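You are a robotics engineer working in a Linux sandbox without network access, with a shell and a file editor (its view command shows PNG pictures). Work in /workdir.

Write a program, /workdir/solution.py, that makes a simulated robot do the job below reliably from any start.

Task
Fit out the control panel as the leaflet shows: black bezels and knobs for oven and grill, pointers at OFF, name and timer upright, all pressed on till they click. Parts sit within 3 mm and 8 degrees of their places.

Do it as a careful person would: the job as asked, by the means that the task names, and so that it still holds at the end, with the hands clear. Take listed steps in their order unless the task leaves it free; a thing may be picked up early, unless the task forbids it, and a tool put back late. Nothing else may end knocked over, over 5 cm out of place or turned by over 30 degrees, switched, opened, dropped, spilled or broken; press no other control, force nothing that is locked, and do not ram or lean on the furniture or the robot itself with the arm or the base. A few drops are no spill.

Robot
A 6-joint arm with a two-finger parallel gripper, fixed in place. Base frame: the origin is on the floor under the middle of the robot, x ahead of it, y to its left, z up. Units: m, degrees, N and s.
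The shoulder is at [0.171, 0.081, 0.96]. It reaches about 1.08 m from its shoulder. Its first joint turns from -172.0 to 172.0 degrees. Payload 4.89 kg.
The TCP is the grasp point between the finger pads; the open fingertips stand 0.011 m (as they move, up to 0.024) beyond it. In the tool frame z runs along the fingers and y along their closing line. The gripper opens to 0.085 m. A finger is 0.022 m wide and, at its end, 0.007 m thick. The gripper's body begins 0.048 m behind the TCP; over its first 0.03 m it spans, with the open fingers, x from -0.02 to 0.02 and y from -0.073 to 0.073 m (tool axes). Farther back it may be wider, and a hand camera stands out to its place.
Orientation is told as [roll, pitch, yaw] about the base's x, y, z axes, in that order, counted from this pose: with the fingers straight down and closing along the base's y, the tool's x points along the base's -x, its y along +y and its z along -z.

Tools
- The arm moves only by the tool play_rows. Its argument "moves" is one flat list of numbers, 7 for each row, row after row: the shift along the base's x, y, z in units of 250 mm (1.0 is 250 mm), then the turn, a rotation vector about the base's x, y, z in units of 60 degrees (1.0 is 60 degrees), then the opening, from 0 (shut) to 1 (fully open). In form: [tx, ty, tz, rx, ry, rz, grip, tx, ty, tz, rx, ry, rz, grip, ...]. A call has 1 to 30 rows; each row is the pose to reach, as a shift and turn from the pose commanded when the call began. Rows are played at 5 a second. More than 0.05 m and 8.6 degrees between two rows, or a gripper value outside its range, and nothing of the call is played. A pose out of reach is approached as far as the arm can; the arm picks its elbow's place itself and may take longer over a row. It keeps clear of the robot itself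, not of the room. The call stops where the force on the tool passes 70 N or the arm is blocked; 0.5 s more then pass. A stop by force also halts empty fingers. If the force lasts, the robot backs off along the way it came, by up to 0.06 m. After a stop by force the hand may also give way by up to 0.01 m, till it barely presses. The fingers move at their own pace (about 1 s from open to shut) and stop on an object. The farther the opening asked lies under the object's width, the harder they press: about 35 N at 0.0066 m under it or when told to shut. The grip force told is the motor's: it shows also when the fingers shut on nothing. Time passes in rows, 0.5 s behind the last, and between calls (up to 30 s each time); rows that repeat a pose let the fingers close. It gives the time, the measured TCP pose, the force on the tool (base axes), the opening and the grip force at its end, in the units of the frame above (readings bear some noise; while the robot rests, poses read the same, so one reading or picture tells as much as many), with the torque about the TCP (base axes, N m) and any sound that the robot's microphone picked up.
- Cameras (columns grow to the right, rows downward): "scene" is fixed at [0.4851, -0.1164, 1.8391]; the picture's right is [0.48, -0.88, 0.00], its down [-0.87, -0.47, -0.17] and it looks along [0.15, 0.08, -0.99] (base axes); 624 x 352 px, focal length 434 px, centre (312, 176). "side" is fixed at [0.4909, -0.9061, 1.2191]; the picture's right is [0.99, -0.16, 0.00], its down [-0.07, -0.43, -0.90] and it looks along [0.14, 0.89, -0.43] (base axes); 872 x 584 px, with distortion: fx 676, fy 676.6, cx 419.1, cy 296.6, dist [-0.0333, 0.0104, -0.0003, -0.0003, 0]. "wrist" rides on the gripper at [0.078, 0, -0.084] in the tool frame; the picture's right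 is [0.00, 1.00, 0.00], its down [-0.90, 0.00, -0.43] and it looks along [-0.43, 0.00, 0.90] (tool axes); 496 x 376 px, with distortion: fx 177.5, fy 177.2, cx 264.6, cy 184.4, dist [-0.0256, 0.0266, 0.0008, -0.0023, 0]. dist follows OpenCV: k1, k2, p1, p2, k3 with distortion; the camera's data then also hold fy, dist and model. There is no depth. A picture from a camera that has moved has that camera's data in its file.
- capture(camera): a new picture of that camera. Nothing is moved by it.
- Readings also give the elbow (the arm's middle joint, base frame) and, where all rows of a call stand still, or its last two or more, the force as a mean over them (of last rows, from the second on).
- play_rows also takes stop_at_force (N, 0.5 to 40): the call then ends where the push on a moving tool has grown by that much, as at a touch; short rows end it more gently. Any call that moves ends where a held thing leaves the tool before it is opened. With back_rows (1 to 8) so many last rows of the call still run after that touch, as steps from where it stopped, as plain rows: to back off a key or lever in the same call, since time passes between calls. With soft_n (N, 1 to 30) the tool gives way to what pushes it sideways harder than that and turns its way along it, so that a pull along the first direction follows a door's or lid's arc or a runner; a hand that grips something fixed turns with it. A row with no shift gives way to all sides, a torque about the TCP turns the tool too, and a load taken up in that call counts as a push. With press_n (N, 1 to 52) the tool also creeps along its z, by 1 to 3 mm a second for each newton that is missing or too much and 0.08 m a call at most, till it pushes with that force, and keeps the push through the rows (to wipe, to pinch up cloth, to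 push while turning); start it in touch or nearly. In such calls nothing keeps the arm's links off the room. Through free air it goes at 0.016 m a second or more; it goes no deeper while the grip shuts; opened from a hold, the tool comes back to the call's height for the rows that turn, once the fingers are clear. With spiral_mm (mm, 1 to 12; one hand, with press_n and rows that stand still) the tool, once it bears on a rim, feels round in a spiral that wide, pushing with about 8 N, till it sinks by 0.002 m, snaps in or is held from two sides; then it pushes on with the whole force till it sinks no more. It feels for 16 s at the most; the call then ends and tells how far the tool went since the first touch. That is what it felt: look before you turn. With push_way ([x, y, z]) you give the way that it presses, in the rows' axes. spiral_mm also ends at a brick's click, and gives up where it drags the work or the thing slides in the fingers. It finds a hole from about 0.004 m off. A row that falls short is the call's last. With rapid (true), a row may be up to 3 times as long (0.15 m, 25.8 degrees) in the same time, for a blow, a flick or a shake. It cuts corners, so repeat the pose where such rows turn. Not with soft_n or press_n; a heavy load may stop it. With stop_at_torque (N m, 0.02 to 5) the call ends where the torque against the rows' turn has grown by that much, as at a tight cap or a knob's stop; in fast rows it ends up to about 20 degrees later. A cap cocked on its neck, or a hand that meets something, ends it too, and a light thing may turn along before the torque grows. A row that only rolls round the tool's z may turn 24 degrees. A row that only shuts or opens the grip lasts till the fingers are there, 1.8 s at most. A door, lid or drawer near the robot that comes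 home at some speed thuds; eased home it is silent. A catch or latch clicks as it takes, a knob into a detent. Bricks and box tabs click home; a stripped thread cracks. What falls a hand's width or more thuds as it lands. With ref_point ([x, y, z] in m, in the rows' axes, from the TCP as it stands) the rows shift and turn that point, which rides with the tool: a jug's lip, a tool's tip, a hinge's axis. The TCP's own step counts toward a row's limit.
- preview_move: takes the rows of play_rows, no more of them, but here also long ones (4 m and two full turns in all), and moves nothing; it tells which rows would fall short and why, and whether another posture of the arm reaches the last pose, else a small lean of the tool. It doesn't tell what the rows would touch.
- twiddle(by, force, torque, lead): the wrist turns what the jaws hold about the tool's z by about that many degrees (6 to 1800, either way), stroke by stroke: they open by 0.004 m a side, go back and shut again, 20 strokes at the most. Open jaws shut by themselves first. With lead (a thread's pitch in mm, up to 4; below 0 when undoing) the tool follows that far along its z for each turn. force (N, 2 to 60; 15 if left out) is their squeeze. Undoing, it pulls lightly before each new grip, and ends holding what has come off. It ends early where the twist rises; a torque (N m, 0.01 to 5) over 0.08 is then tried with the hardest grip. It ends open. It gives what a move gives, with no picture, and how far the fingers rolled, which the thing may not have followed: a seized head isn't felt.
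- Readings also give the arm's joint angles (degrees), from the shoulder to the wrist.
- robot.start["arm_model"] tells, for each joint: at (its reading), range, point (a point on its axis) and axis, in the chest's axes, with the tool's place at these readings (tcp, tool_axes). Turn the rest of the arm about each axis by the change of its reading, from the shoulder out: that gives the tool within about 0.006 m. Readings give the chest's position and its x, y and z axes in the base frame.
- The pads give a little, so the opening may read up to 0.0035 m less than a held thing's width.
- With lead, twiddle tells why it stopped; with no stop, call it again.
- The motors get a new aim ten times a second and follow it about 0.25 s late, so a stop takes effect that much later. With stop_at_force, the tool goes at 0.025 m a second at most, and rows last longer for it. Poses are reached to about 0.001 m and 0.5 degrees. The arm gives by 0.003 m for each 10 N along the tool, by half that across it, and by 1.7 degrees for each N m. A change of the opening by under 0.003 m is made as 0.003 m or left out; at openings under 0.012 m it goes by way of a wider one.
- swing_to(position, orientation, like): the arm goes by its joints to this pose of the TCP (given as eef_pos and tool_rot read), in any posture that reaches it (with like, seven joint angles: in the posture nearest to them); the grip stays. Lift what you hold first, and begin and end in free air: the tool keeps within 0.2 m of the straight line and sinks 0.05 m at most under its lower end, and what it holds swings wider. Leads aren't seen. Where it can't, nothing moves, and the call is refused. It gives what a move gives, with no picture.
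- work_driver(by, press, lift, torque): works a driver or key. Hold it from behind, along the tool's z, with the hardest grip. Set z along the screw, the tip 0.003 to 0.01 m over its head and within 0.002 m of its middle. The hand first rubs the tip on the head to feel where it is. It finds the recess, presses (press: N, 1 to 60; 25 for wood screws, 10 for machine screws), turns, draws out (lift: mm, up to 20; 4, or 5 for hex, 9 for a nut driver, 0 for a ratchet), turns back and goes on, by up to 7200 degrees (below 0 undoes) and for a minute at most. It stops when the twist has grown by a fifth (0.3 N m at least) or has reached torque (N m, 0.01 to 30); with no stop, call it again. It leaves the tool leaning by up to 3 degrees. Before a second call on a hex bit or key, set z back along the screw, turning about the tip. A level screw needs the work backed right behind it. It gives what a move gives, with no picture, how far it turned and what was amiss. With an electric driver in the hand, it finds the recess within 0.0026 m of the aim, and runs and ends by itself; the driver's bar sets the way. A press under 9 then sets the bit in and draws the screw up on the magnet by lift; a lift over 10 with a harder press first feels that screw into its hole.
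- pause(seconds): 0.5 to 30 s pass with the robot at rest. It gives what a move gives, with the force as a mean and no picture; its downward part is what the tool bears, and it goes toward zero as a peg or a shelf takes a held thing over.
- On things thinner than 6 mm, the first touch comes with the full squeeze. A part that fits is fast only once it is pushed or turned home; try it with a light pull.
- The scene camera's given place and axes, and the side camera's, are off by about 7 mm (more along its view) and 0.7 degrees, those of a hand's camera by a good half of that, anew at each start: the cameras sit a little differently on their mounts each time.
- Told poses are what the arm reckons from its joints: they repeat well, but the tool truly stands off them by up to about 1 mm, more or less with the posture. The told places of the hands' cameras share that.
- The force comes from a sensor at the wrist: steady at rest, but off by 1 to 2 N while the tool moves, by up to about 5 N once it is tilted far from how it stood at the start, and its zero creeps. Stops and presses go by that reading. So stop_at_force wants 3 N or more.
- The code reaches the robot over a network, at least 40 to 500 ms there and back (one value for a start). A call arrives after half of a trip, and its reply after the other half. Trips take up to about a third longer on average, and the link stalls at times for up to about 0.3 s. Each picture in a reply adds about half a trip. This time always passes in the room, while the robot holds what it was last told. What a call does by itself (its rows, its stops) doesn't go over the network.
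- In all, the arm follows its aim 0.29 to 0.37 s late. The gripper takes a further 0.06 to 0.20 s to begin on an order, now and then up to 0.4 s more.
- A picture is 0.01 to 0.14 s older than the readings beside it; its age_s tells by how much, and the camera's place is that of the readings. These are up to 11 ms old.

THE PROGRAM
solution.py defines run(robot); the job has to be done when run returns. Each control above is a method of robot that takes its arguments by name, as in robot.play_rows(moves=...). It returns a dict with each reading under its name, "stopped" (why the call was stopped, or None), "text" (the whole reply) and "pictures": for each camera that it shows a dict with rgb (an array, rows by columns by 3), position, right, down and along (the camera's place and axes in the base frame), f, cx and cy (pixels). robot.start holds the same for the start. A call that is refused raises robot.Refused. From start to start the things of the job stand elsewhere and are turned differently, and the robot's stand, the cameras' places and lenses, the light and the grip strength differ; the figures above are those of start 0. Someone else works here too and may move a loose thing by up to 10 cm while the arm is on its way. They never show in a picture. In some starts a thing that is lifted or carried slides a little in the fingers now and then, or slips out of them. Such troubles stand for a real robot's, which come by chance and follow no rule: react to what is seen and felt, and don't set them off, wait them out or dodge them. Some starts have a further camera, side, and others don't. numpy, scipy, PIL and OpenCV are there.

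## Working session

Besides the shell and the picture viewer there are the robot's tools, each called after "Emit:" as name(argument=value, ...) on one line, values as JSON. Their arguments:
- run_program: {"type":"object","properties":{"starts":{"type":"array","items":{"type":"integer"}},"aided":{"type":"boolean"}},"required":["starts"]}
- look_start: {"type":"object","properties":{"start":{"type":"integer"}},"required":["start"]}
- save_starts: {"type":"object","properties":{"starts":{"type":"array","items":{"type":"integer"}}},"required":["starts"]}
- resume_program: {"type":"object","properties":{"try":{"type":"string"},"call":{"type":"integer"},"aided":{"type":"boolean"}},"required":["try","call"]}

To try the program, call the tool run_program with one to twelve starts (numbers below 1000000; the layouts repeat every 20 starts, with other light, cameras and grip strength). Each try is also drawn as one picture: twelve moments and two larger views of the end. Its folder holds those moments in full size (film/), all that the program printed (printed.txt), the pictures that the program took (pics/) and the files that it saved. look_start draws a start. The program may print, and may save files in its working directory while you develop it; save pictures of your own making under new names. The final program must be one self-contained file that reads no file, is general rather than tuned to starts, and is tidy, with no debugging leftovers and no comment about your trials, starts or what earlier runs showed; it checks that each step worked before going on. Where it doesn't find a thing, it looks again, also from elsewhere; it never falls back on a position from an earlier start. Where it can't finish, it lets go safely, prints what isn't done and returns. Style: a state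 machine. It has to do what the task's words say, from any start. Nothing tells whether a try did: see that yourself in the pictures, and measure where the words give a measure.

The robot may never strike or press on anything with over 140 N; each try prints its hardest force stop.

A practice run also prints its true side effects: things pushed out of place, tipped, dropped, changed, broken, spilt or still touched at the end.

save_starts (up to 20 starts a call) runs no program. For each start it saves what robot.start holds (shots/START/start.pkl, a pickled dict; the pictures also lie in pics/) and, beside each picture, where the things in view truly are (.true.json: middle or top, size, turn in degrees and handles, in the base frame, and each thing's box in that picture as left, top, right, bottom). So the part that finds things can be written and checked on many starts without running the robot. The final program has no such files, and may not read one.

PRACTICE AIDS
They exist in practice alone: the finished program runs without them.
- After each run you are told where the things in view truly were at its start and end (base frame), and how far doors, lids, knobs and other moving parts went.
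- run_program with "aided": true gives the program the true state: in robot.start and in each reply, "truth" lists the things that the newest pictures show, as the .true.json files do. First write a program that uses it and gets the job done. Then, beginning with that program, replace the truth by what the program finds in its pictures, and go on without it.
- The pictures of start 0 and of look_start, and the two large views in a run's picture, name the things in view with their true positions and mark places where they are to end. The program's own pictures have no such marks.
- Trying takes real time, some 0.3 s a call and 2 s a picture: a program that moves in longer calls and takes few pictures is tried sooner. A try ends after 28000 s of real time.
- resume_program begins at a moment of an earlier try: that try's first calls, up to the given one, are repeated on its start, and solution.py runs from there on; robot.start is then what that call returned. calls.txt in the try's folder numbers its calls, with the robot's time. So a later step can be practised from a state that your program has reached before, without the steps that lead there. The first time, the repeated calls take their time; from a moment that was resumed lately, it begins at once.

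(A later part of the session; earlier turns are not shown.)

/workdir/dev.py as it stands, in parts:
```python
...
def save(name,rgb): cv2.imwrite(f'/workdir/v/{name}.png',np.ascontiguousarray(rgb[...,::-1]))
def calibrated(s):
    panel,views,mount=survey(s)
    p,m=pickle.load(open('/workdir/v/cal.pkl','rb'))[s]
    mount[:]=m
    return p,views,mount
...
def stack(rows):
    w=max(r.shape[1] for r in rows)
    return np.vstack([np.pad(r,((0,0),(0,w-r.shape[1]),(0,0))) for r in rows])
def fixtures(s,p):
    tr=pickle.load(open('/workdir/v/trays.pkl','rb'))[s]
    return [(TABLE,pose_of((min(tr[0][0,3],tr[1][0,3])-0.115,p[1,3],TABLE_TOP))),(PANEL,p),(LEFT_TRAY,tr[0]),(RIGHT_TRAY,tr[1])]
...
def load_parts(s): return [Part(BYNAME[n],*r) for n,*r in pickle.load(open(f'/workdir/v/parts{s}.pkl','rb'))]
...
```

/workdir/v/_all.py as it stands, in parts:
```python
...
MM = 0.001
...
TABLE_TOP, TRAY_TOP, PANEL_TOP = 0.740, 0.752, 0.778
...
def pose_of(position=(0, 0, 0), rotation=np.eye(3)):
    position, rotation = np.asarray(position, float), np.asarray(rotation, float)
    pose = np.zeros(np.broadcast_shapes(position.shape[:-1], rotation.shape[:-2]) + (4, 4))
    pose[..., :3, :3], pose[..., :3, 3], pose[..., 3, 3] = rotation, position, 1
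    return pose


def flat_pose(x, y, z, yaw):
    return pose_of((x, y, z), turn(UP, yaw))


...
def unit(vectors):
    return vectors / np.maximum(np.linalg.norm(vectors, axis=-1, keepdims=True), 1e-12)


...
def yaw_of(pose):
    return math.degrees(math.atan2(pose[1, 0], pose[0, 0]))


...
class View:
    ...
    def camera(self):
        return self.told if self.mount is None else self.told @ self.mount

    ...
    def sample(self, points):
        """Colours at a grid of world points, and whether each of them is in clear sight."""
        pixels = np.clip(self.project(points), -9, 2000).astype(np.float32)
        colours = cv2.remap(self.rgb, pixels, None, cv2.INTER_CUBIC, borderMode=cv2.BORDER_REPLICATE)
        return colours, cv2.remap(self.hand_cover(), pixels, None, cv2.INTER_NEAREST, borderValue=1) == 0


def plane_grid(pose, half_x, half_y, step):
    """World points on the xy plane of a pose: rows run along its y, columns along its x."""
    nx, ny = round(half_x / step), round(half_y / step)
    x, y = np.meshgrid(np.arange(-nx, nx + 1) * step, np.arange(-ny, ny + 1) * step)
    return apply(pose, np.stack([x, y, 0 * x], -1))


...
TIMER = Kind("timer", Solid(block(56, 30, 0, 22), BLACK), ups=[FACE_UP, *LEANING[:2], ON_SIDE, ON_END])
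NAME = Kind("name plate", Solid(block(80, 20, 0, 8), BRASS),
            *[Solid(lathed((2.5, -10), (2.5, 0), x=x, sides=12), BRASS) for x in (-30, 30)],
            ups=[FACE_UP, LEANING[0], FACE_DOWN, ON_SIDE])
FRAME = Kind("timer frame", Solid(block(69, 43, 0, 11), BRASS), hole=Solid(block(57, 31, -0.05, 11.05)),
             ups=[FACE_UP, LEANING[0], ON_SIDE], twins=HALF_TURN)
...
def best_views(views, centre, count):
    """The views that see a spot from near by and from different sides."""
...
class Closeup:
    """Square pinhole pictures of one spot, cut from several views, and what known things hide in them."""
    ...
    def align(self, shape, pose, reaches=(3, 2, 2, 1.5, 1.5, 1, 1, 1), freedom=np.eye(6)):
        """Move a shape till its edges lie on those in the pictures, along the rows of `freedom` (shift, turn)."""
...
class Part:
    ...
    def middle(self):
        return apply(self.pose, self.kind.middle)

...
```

View /workdir/v/a.png

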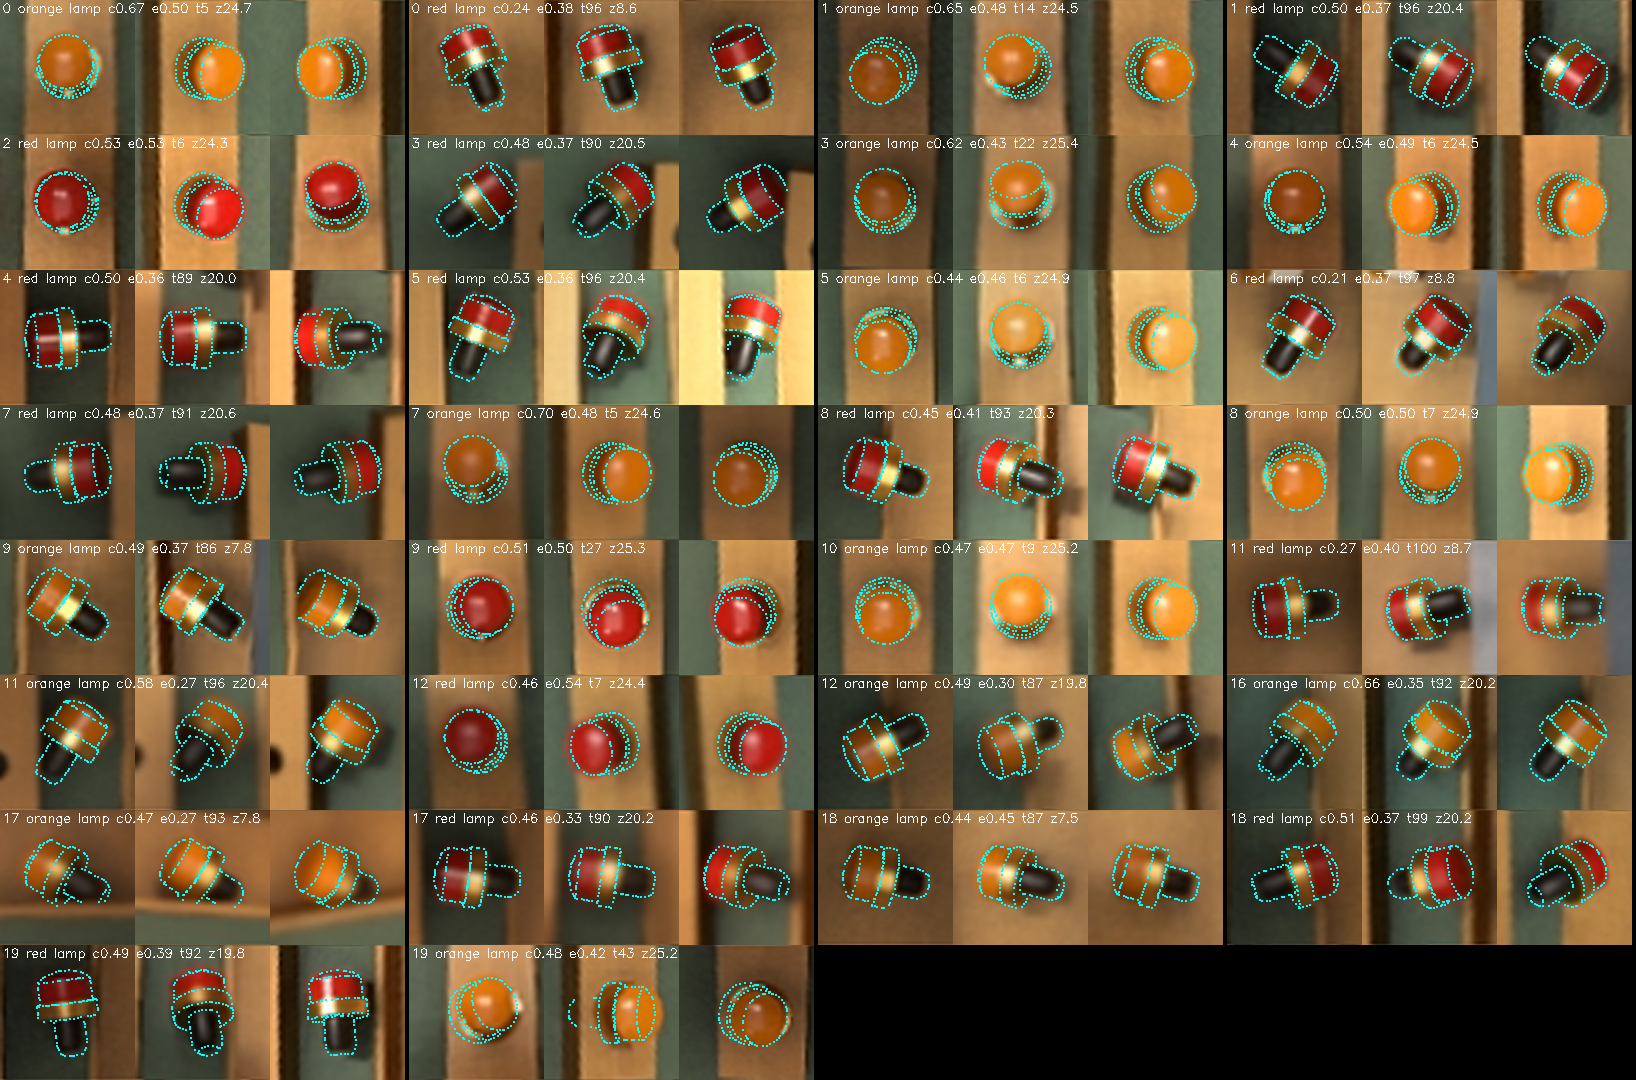

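```bash
cd /workdir; export OMP_NUM_THREADS=1 OPENBLAS_NUM_THREADS=1; cat > t11.py <<'E'
from dev import *
FLAT=np.eye(6)[[0,1,5]]
acc={}
def add(key,g,views,c):
    for v in views:
        if -unit(c-v.camera[:3,3])[2]<0.85: continue
        col,seen=v.sample(g)
        if seen.all(): a=acc.setdefault(key,[0,0]); a[0]=a[0]+col/col.mean(); a[1]+=1
for s in range(20):
    p,views,m=calibrated(s); fx=fixtures(s,p); views=views[1:]
    for q in load_parts(s):
        z=None
        if q.kind is TIMER and s in (3,4,5,6,9,10,11,13,14): z=TRAY_TOP; tops=(21,22,23)
        if q.kind is NAME and s in (6,9,11,14,17): z=TRAY_TOP+.012; tops=(7,8,9)
        if q.kind is FRAME and s!=6: z=TRAY_TOP; tops=(9,10,11,12)
        if z is None: continue
        yaw=yaw_of(q.pose)%180-(180 if q.kind is not FRAME else 0)
        if q.kind is FRAME: yaw=(yaw+90)%180-90
        pose=flat_pose(*q.middle[:2],z,yaw)
        cu=Closeup(best_views(views,q.middle,6),q.middle,0.06,fx,None)
        pose=cu.align(q.kind,pose,freedom=FLAT)
        for t in tops: add((q.kind.name,t),plane_grid(pose@pose_of((0,0,t*MM)),0.045,0.025,0.0002),views,q.middle)
rows=[]
for n in ('timer','name plate','timer frame'):
    r=[]
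    for k in sorted(acc):
        if k[0]==n:
            im=np.clip(acc[k][0]/acc[k][1]*100,0,255).astype(np.uint8)[::-1].copy()
            for mm in range(-40,41,5): im[:5,225+mm*5]=255
            for mm in range(-20,21,5): im[125+mm*5,:5]=255
            r.append(im)
    rows.append(np.hstack(r))
save('a',stack(rows)); pickle.dump(acc,open('v/faces.pkl','wb'))
E
python3 t11.py
```

```text
(no output)
```

View /workdir/v/a.png

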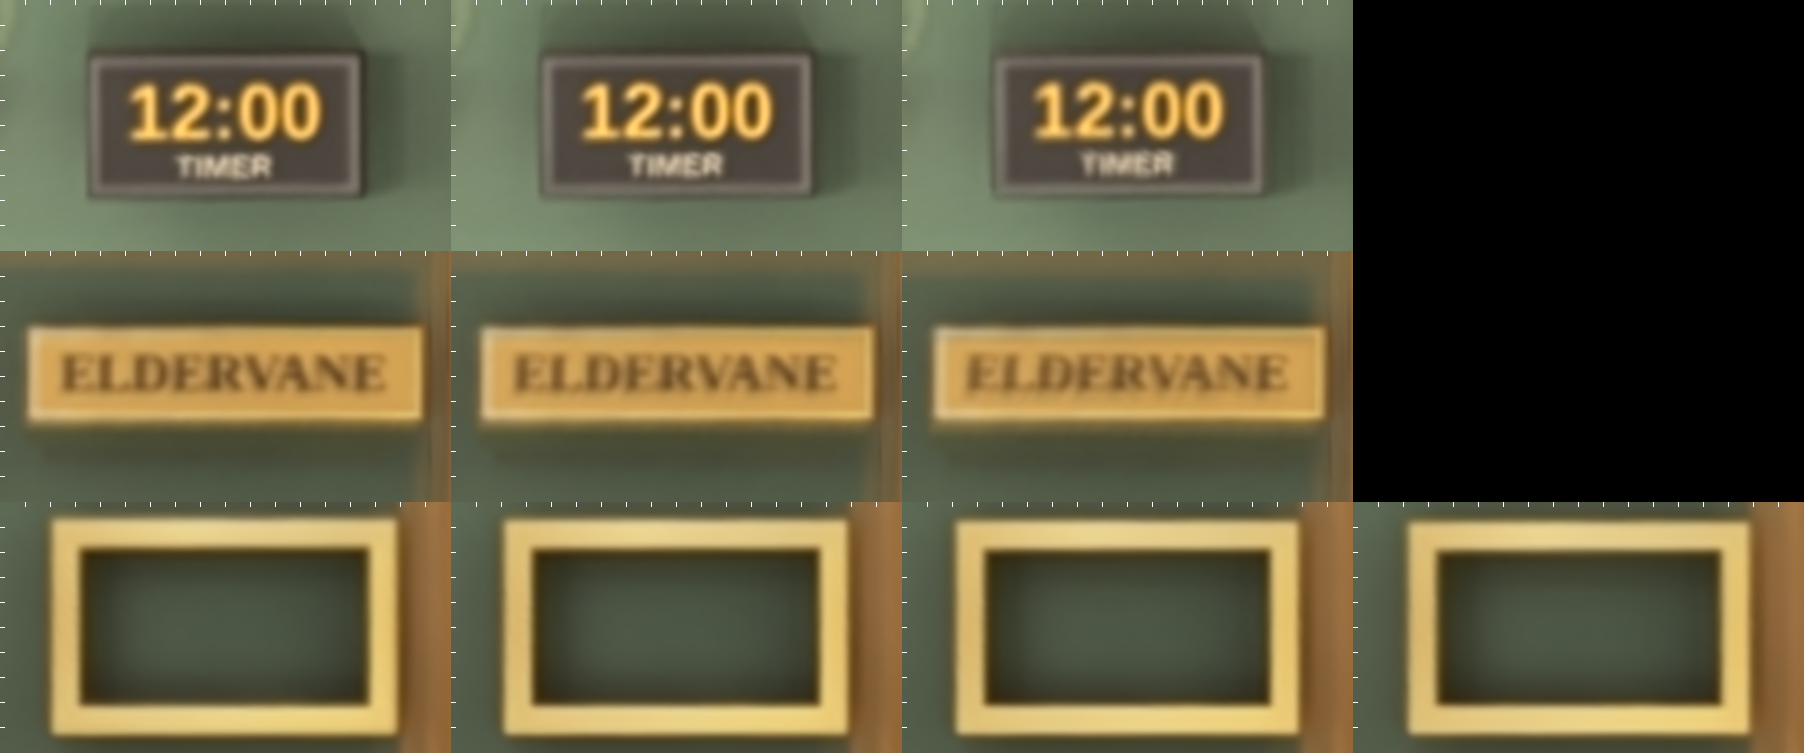

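```bash
cd /workdir; ls; wc -l src/*.py; cat src/00_head.py src/10_arm.py
```

```text
all8.sh
base.py
cal12.pkl
cal4.pkl
calib0.py
calib1.py
dev.py
dev_survey.py
gmm.py
hand0.py
pics
runs
shots
solution.py
src
start0
t1.py
t10.py
t11.py
t2.py
t3.py
t4.py
t5.py
t6.py
t7.py
t8.py
t9.py
v
vis_common.py
   76 src/00_head.py
  131 src/10_arm.py
   85 src/20_view.py
   96 src/30_panel.py
  127 src/40_shapes.py
   66 src/42_parts.py
   70 src/45_fixtures.py
   62 src/47_colours.py
  146 src/50_closeup.py
  100 src/55_search.py
  959 total
"""Fit out a cooker's control panel: button, timer, lamps and name, then bezels and frame, then knobs.

The hand camera is calibrated on the panel's print, every part is located in 6 degrees of freedom
by fitting its model to several pictures, and a planner picks collision-free grasps, setting a part
down in between where it has to be turned over.  Lengths are in metres, angles in degrees unless named.
"""
import math
from dataclasses import dataclass, field
from functools import cache, cached_property

import cv2
import numpy as np
from scipy.optimize import least_squares
from scipy.spatial import ConvexHull
from scipy.spatial.transform import Rotation

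cv2.setNumThreads(1)

MM = 0.001
UP = np.array([0.0, 0.0, 1.0])
TABLE_TOP, TRAY_TOP, PANEL_TOP = 0.740, 0.752, 0.778


# ---------------------------------------------------------------- poses (4 x 4 matrices)

def turn(axis, degrees):
    return Rotation.from_rotvec(unit(np.asarray(axis, float)) * math.radians(degrees)).as_matrix()


def pose_of(position=(0, 0, 0), rotation=np.eye(3)):
    position, rotation = np.asarray(position, float), np.asarray(rotation, float)
    pose = np.zeros(np.broadcast_shapes(position.shape[:-1], rotation.shape[:-2]) + (4, 4))
    pose[..., :3, :3], pose[..., :3, 3], pose[..., 3, 3] = rotation, position, 1
    return pose


def flat_pose(x, y, z, yaw):
    return pose_of((x, y, z), turn(UP, yaw))


def shifted(pose, by):
    pose = pose.copy()
    pose[..., :3, 3] += by
    return pose


def inverse(pose):
    back = np.swapaxes(pose[..., :3, :3], -1, -2)
    return pose_of(-(back @ pose[..., :3, 3:])[..., 0], back)


def apply(pose, points):
    """Points (n x 3) moved by one pose, or by each of a stack of poses."""
    points = np.asarray(points, float)
    if pose.ndim == 2:
        return points @ pose[:3, :3].T + pose[:3, 3]
    return points @ np.swapaxes(pose[:, :3, :3], 1, 2) + pose[:, None, :3, 3]


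def unit(vectors):
    return vectors / np.maximum(np.linalg.norm(vectors, axis=-1, keepdims=True), 1e-12)


def angle_between(a, b):
    return math.degrees(math.acos(float(np.clip(unit(a) @ unit(b), -1, 1))))


def yaw_of(pose):
    return math.degrees(math.atan2(pose[1, 0], pose[0, 0]))


def gap(a, b):
    """Distance and angle between two poses."""
    angle = Rotation.from_matrix(a[:3, :3].T @ b[:3, :3]).magnitude()
    return float(np.linalg.norm(a[:3, 3] - b[:3, 3])), math.degrees(angle)


# ---------------------------------------------------------------- arm and hand

TOOL_DOWN = np.diag([-1.0, 1.0, -1.0])
SHOULDER = np.array([0.06, 0.0, 0.96])
UPPER_ARM, FOREARM, SIDE_OFFSET, WRIST_LINK, TOOL_LENGTH = 0.425, 0.392, 0.134, 0.100, 0.242
FULL_OPENING, PAD_HALF_WIDTH, PAD_LENGTH, PAD_THICKNESS = 0.085, 0.011, 0.0375, 0.0075
CAMERA_IN_TOOL = np.array([0.078, 0.0, -0.084])


def fingertip(opening):
    """How far the fingertips stand beyond the TCP."""
    return np.sqrt(0.0575 ** 2 - (opening / 2 - 0.0057) ** 2) - 0.033


def hand_solids(opening):
    """Corner points of the convex pieces of the hand, in the tool frame; the two pads come first."""
    y, z = opening / 2, float(fingertip(opening))
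    swing = math.atan2(y - 0.0057, z + 0.033) - 0.70
    ky = 0.0306 + 0.0315 * math.cos(swing) + 0.0038 * math.sin(swing)
    kz = -0.0835 - 0.0315 * math.sin(swing) - 0.0038 * math.cos(swing)
    outlines = [
        (PAD_HALF_WIDTH, [(y, z), (y + PAD_THICKNESS, z), (y + PAD_THICKNESS, z - PAD_LENGTH), (y, z - PAD_LENGTH)]),
        (0.008, [(y + 0.0075, z - 0.006), (y + 0.013, z - 0.007), (y + 0.015, z - 0.036), (y + 0.0075, z - 0.038)]),
        (0.0195, [(y + 0.001, z - 0.041), (y + 0.006, z - 0.038), (y + 0.014, z - 0.041), (y + 0.014, z - 0.049),
                  (0.019, -0.081), (0.007, -0.081), (0.007, -0.074)]),
        (0.0145, [(y + 0.008, z - 0.038), (y + 0.030, z - 0.045), (y + 0.032, z - 0.052), (ky + 0.007, kz + 0.002),
                  (ky, kz - 0.007), (ky - 0.012, kz), (y + 0.012, z - 0.052)])]
    solids = [np.array([(sx * half, side * a, b) for sx in (-1, 1) for a, b in outline])
              for half, outline in outlines for side in (-1, 1)]
    palm = [(0.020, -0.047), (0.043, -0.080), (0.037, -0.095)]
    return solids + [np.array([(sx * 0.012, side * a, b) for sx in (-1, 1) for side in (-1, 1) for a, b in palm])]


def posture(tool):
    """Inverse kinematics of one or many tool poses: the wrist's angles (radians), elbow bend, wrist points."""
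    along, across = tool[..., :3, 2], tool[..., :3, 0]
    wrist = tool[..., :3, 3] - TOOL_LENGTH * along - SHOULDER
    radius = np.maximum(np.hypot(wrist[..., 0], wrist[..., 1]), SIDE_OFFSET)
    heading = np.arctan2(wrist[..., 1], wrist[..., 0]) - np.arcsin(SIDE_OFFSET / radius)
    ahead = np.stack([np.cos(heading), np.sin(heading), 0 * heading], -1)
    left = np.cross(UP, ahead)
    pitch = np.arctan2(-(along * ahead).sum(-1), -along[..., 2])
    link = ahead * np.cos(pitch)[..., None] - UP * np.sin(pitch)[..., None]
    roll = np.arctan2((np.cross(across, link) * along).sum(-1), -(across * link).sum(-1))
    forearm_end = wrist - WRIST_LINK * link - SIDE_OFFSET * left
    bend = ((forearm_end ** 2).sum(-1) - UPPER_ARM ** 2 - FOREARM ** 2) / (2 * UPPER_ARM * FOREARM)
    angles = np.stack([heading, pitch, np.arcsin(np.clip((along * left).sum(-1), -1, 1)), roll], -1)
    joints = np.stack([wrist, forearm_end + SIDE_OFFSET * left, forearm_end], -2) + SHOULDER
    return angles, np.degrees(np.arccos(np.clip(bend, -1, 1))), joints


def orientation(angles):
    """The tool's rotation for the wrist angles that posture() gives."""
    return Rotation.from_euler("ZYX", angles[..., :3]).as_matrix() @ TOOL_DOWN @ \
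        Rotation.from_rotvec(angles[..., 3:] * UP).as_matrix()


def reachable(tool, least_bend=18):
    angles, bend, _ = posture(tool)
    return (bend > least_bend) & (bend < 145) & (np.abs(angles[..., 3]) < math.radians(168))


def leaning_pose(point, offset, yaw, least_bend=28):
    """The tool pose that has its point `offset` at `point`, leaning outward no more than the reach asks."""
    sideways = np.cross(np.asarray(point) - SHOULDER, UP)
    for lean in range(0, 50, 2):
        rotation = turn(sideways, lean) @ turn(UP, yaw) @ TOOL_DOWN
        tool = pose_of(point - rotation @ offset, rotation)
        if reachable(tool, least_bend):
            return tool
    return None


class Arm:
    """Moves the tool to absolute poses and keeps the newest readings."""

    def __init__(self, robot):
        self.robot, self.grip, self.clicks = robot, 1.0, 0
        self.read(robot.start)
        self.commanded = self.tool.copy()

    def read(self, reply):
        rotation = Rotation.from_euler("xyz", reply["tool_rot"], degrees=True).as_matrix() @ TOOL_DOWN
        self.tool = pose_of(reply["eef_pos"], rotation)
        self.opening, self.squeeze = reply["gripper_width"], reply["finger_force"]
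        self.force, self.stopped = np.array(reply["force"]), reply["stopped"]
        self.clicks += sum(line.startswith("heard") and ("snap" in line or "click" in line)
                           for line in reply["text"].splitlines())

    def play(self, poses, **options):
        """One call of play_rows through these poses; True if it ran to its end."""
        moves = []
        for pose in poses:
            twist = Rotation.from_matrix(pose[:3, :3] @ self.commanded[:3, :3].T).as_rotvec(degrees=True)
            moves += [*((pose[:3, 3] - self.commanded[:3, 3]) / 0.25), *(twist / 60), self.grip]
        self.read(self.robot.play_rows(moves=[float(value) for value in moves], **options))
        distance, angle = gap(self.tool, poses[-1])
        followed = not self.stopped and "press_n" not in options and distance < 1.2 * MM and angle < 1.0
        self.commanded = (poses[-1] if followed else self.tool).copy()
        return not self.stopped

    @staticmethod
    def line(start, goal, step=0.045):
        """Poses along a straight line, the wrist turning the way that keeps it within its range."""
        first, last = posture(start)[0], posture(goal)[0]
        count = max(1, math.ceil(gap(start, goal)[0] / step))
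        while True:
            share = np.linspace(0, 1, count + 1)[:, None]
            poses = pose_of(start[:3, 3] + share * (goal[:3, 3] - start[:3, 3]),
                            orientation(first + share * (last - first)))
            if max(gap(a, b)[1] for a, b in zip(poses, poses[1:])) < 8:
                return list(poses[1:])
            count += 1

    def move(self, goal, step=0.045, **options):
        """Go straight to a pose; False if something stopped the move."""
        poses = self.line(self.commanded, goal, step)
        while poses:
            chunk, poses = poses[:30], poses[30:]
            if not self.play(chunk, **options):
                return False
        return True

    def set_opening(self, opening):
        self.grip = float(np.clip(opening / FULL_OPENING, 0, 1))

    def move_fingers(self, opening):
        self.set_opening(opening)
        self.play([self.commanded])
```

```bash
cd /workdir; cat src/20_view.py src/30_panel.py
```

```text
# ---------------------------------------------------------------- pictures

class View:
    """A picture with its camera.  Hand pictures share `mount`, the correction of the camera's told place."""

    def __init__(self, picture, tool=None, opening=0.0, mount=None):
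        self.rgb = np.ascontiguousarray(picture["rgb"], np.uint8)
        axes = np.array([picture["right"], picture["down"], picture["along"]], float).T
        self.told = pose_of(picture["position"], Rotation.from_matrix(axes).as_matrix())
        self.focal = np.array([picture["f"], picture.get("fy", picture["f"])], float)
        self.centre = np.array([picture["cx"], picture["cy"]], float) - 0.5
        self.dist = np.array(picture.get("dist", np.zeros(5)), float)
        self.tool, self.opening, self.mount = tool, opening, mount
        self.cover = None

    @property
    def camera(self):
        return self.told if self.mount is None else self.told @ self.mount

    def project(self, points, camera=None):
        """Pixels of world points; points far outside the field of view land off the picture."""
        local = apply(inverse(self.camera if camera is None else camera), points)
        depth = np.maximum(local[..., 2], 1e-6)
        x, y = np.clip(local[..., 0] / depth, -3, 3), np.clip(local[..., 1] / depth, -3, 3)
        k1, k2, p1, p2, k3 = self.dist
        r2 = x * x + y * y
        radial = 1 + r2 * (k1 + r2 * (k2 + r2 * k3))
        bent = np.stack([x * radial + 2 * p1 * x * y + p2 * (r2 + 2 * x * x),
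                         y * radial + p1 * (r2 + 2 * y * y) + 2 * p2 * x * y], -1)
        return bent * self.focal + self.centre

    def hand_cover(self):
        """Mask of the pixels in which the hand shows."""
        if self.cover is None:
            self.cover = np.zeros(self.rgb.shape[:2], np.uint8)
            for solid in hand_solids(self.opening) if self.tool is not None else []:
                points = apply(self.tool, ((solid[:, None] + solid[None]) / 2).reshape(-1, 3))
                corners = np.round(np.clip(self.project(points), -2000, 2000)).astype(np.int32)
                cv2.fillConvexPoly(self.cover, cv2.convexHull(corners), 1)
            self.cover = cv2.dilate(self.cover, np.ones((7, 7), np.uint8))
            self.cover[:2], self.cover[-2:], self.cover[:, :2], self.cover[:, -2:] = 1, 1, 1, 1
        return self.cover

    def sample(self, points):
        """Colours at a grid of world points, and whether each of them is in clear sight."""
        pixels = np.clip(self.project(points), -9, 2000).astype(np.float32)
        colours = cv2.remap(self.rgb, pixels, None, cv2.INTER_CUBIC, borderMode=cv2.BORDER_REPLICATE)
        return colours, cv2.remap(self.hand_cover(), pixels, None, cv2.INTER_NEAREST, borderValue=1) == 0


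def plane_grid(pose, half_x, half_y, step):
    """World points on the xy plane of a pose: rows run along its y, columns along its x."""
    nx, ny = round(half_x / step), round(half_y / step)
    x, y = np.meshgrid(np.arange(-nx, nx + 1) * step, np.arange(-ny, ny + 1) * step)
    return apply(pose, np.stack([x, y, 0 * x], -1))


def find_rectangle(evidence, grid, size, yaws, band):
    """Pose and score of the rectangle that has the most evidence just inside its border and the least outside."""
    step = float(np.linalg.norm(grid[0, 1] - grid[0, 0]))
    reach = size[0] / 2 + band + 0.02
    best = (-np.inf, None)
    for yaw in yaws:
        local = np.abs(plane_grid(flat_pose(0, 0, 0, -yaw), reach, reach, step))
        outside = np.maximum(local[..., 0] - size[0] / 2, local[..., 1] - size[1] / 2)
        kernel = -np.sin(math.pi * np.clip(outside / band, -1, 1))
        score = cv2.filter2D(evidence, -1, np.float32(kernel / np.abs(kernel).sum()))
        spot = np.unravel_index(score.argmax(), score.shape)
        if score[spot] > best[0]:
            best = (score[spot], flat_pose(*grid[spot], yaw))
    return best[1], best[0]


def colour_evidence(views, grid, test):
    """Mean vote of the views, from -1 to 1, that a grid point has a colour."""
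    total, count = np.zeros(grid.shape[:2], np.float32), np.zeros(grid.shape[:2], np.float32)
    for view in views:
        colours, seen = view.sample(grid)
        colours = colours.astype(np.float32)
        seen &= colours.sum(-1) > 90
        total += np.clip(test(*np.moveaxis(colours / (colours.sum(-1, keepdims=True) + 1), -1, 0)), -1, 1) * seen
        count += seen
    return total / np.maximum(count, 1)


# ---------------------------------------------------------------- the panel and the camera's calibration

PANEL_SIZE = (0.598, 0.140)
SPINDLES = np.array([-260, -190, -120, -50, 20, 190, 260]) * MM
SPINDLE_ROW = -20 * MM
PRINT_HEIGHT = 0.3 * MM
# The white print as (x, y, half width, half height) in the panel's frame: ticks, OFFs, names.
PRINT = np.array([(x, 10.0, 1.2, 3.0) for x in SPINDLES / MM] +
                 [(x - 0.9, 19.6, 11.0, 4.0) for x in SPINDLES / MM] +
                 [(-120.0, -58.0, 19.5, 3.5), (103.7, -58.0, 16.0, 3.5), (190.4, -58.0, 14.0, 3.5),
                  (258.4, -58.0, 14.0, 3.5)]) * MM
LONG_PRINT = np.array([(x, -58.0, 27.0, 3.5) for x in (-260, -190, -50, 20)]) * MM


def find_panel(views):
    """Rough pose of the blue panel, or None."""
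    grid = plane_grid(flat_pose(0.8, 0, PANEL_TOP, 0), 0.5, 0.7, 0.005)
    blue = colour_evidence(views, grid, lambda r, g, b: np.minimum(b - g + 0.045, b - r + 0.11) / 0.03)
    pose, score = find_rectangle(blue, grid, PANEL_SIZE, range(-115, -64), 0.04)
    return pose if score > 0.4 else None


def read_print(view, panel, search):
    """Where the pieces of print show in a view: (index into PRINT, pixel) for those in clear sight."""
    step, half_x, half_y = 0.5 * MM, 0.33, 0.10
    plane = panel @ pose_of((0, 0, PRINT_HEIGHT))
    grid = plane_grid(plane, half_x, half_y, step)
    colours, seen = view.sample(grid)
    rays = grid - view.camera[:3, 3]
    seen &= np.linalg.norm(rays, axis=-1) ** 2 < 0.42 * -rays[..., 2]
    red = np.ascontiguousarray(colours[..., 0])
    ground = cv2.medianBlur(red, 41).astype(np.float32)
    white = (red - ground) / (ground + 8) * seen

    def window(x, y, half_width, half_height):
        return (slice(max(0, round((y - half_height + half_y) / step)), round((y + half_height + half_y) / step) + 1),
                slice(max(0, round((x - half_width + half_x) / step)), round((x + half_width + half_x) / step) + 1))

    layout = np.zeros_like(white)
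    for piece in np.vstack([PRINT, LONG_PRINT]):
        layout[window(*piece)] = 1
    layout -= cv2.blur(layout, (21, 21))
    n = round(search / step)
    match = cv2.matchTemplate(np.clip(white, 0, 0.6), layout[n:-n, n:-n], cv2.TM_CCORR)
    shift = (np.array(np.unravel_index(match.argmax(), match.shape))[::-1] - n) * step
    found = []
    for index, (x, y, half_width, half_height) in enumerate(PRINT):
        spot = expected = np.array([x, y]) + shift
        for _ in range(4):
            rows, columns = window(*spot, half_width + 3.5 * MM, half_height + 1.7 * MM)
            patch = white[rows, columns]
            if not seen[rows, columns].all() or patch.max() < 0.15 or patch.min() < -0.45:
                break
            weights = np.clip(patch - 0.15 * patch.max(), 0, None)
            moments = cv2.moments(weights)
            spot = np.array([columns.start + moments["m10"] / moments["m00"],
                             rows.start + moments["m01"] / moments["m00"]]) * step - (half_x, half_y)
        else:
            clean_border = np.concatenate([weights[:, 0], weights[:, -1]]).mean() < 0.05 * weights.max()
            if clean_border and np.linalg.norm(spot - expected) < min(search, 5 * MM):
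                found.append((index, view.project(apply(plane, [*spot, 0]))))
    return found


def fit_panel(views, panel, searches, mount=None):
    """Refine the panel's pose on its print, and with it `mount` (in place) if that is given.

    Returns the pose and the number of sightings that agree with it."""
    marks = np.column_stack([PRINT[:, :2], np.full(len(PRINT), PRINT_HEIGHT)])
    agreeing = 0
    for search in searches:
        sightings = [(view, read_print(view, panel, search)) for view in views]
        sightings = [(view, [i for i, _ in found], np.array([p for _, p in found]))
                     for view, found in sightings if len(found) >= 2]
        if not sightings:
            return panel, 0

        def unpack(x):
            change = np.eye(4) if mount is None else pose_of(x[3:6], Rotation.from_rotvec(x[6:]).as_matrix())
            return panel @ flat_pose(x[0], x[1], 0, math.degrees(x[2])), change

        def misfit(x):
            pose, change = unpack(x)
            errors = [(view.project(apply(pose, marks[indices]), view.camera @ change) - pixels).ravel()
                      for view, indices, pixels in sightings]
            return np.concatenate(errors + [x * 10])

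        fit = least_squares(misfit, np.zeros(3 if mount is None else 9), loss="cauchy", f_scale=search / 0.012,
                            x_scale=MM)
        panel, change = unpack(fit.x)
        if mount is not None:
            mount[:] = mount @ change
        agreeing = int((np.linalg.norm(fit.fun[:-len(fit.x)].reshape(-1, 2), axis=1) < 1.0).sum())
    return panel, agreeing
```

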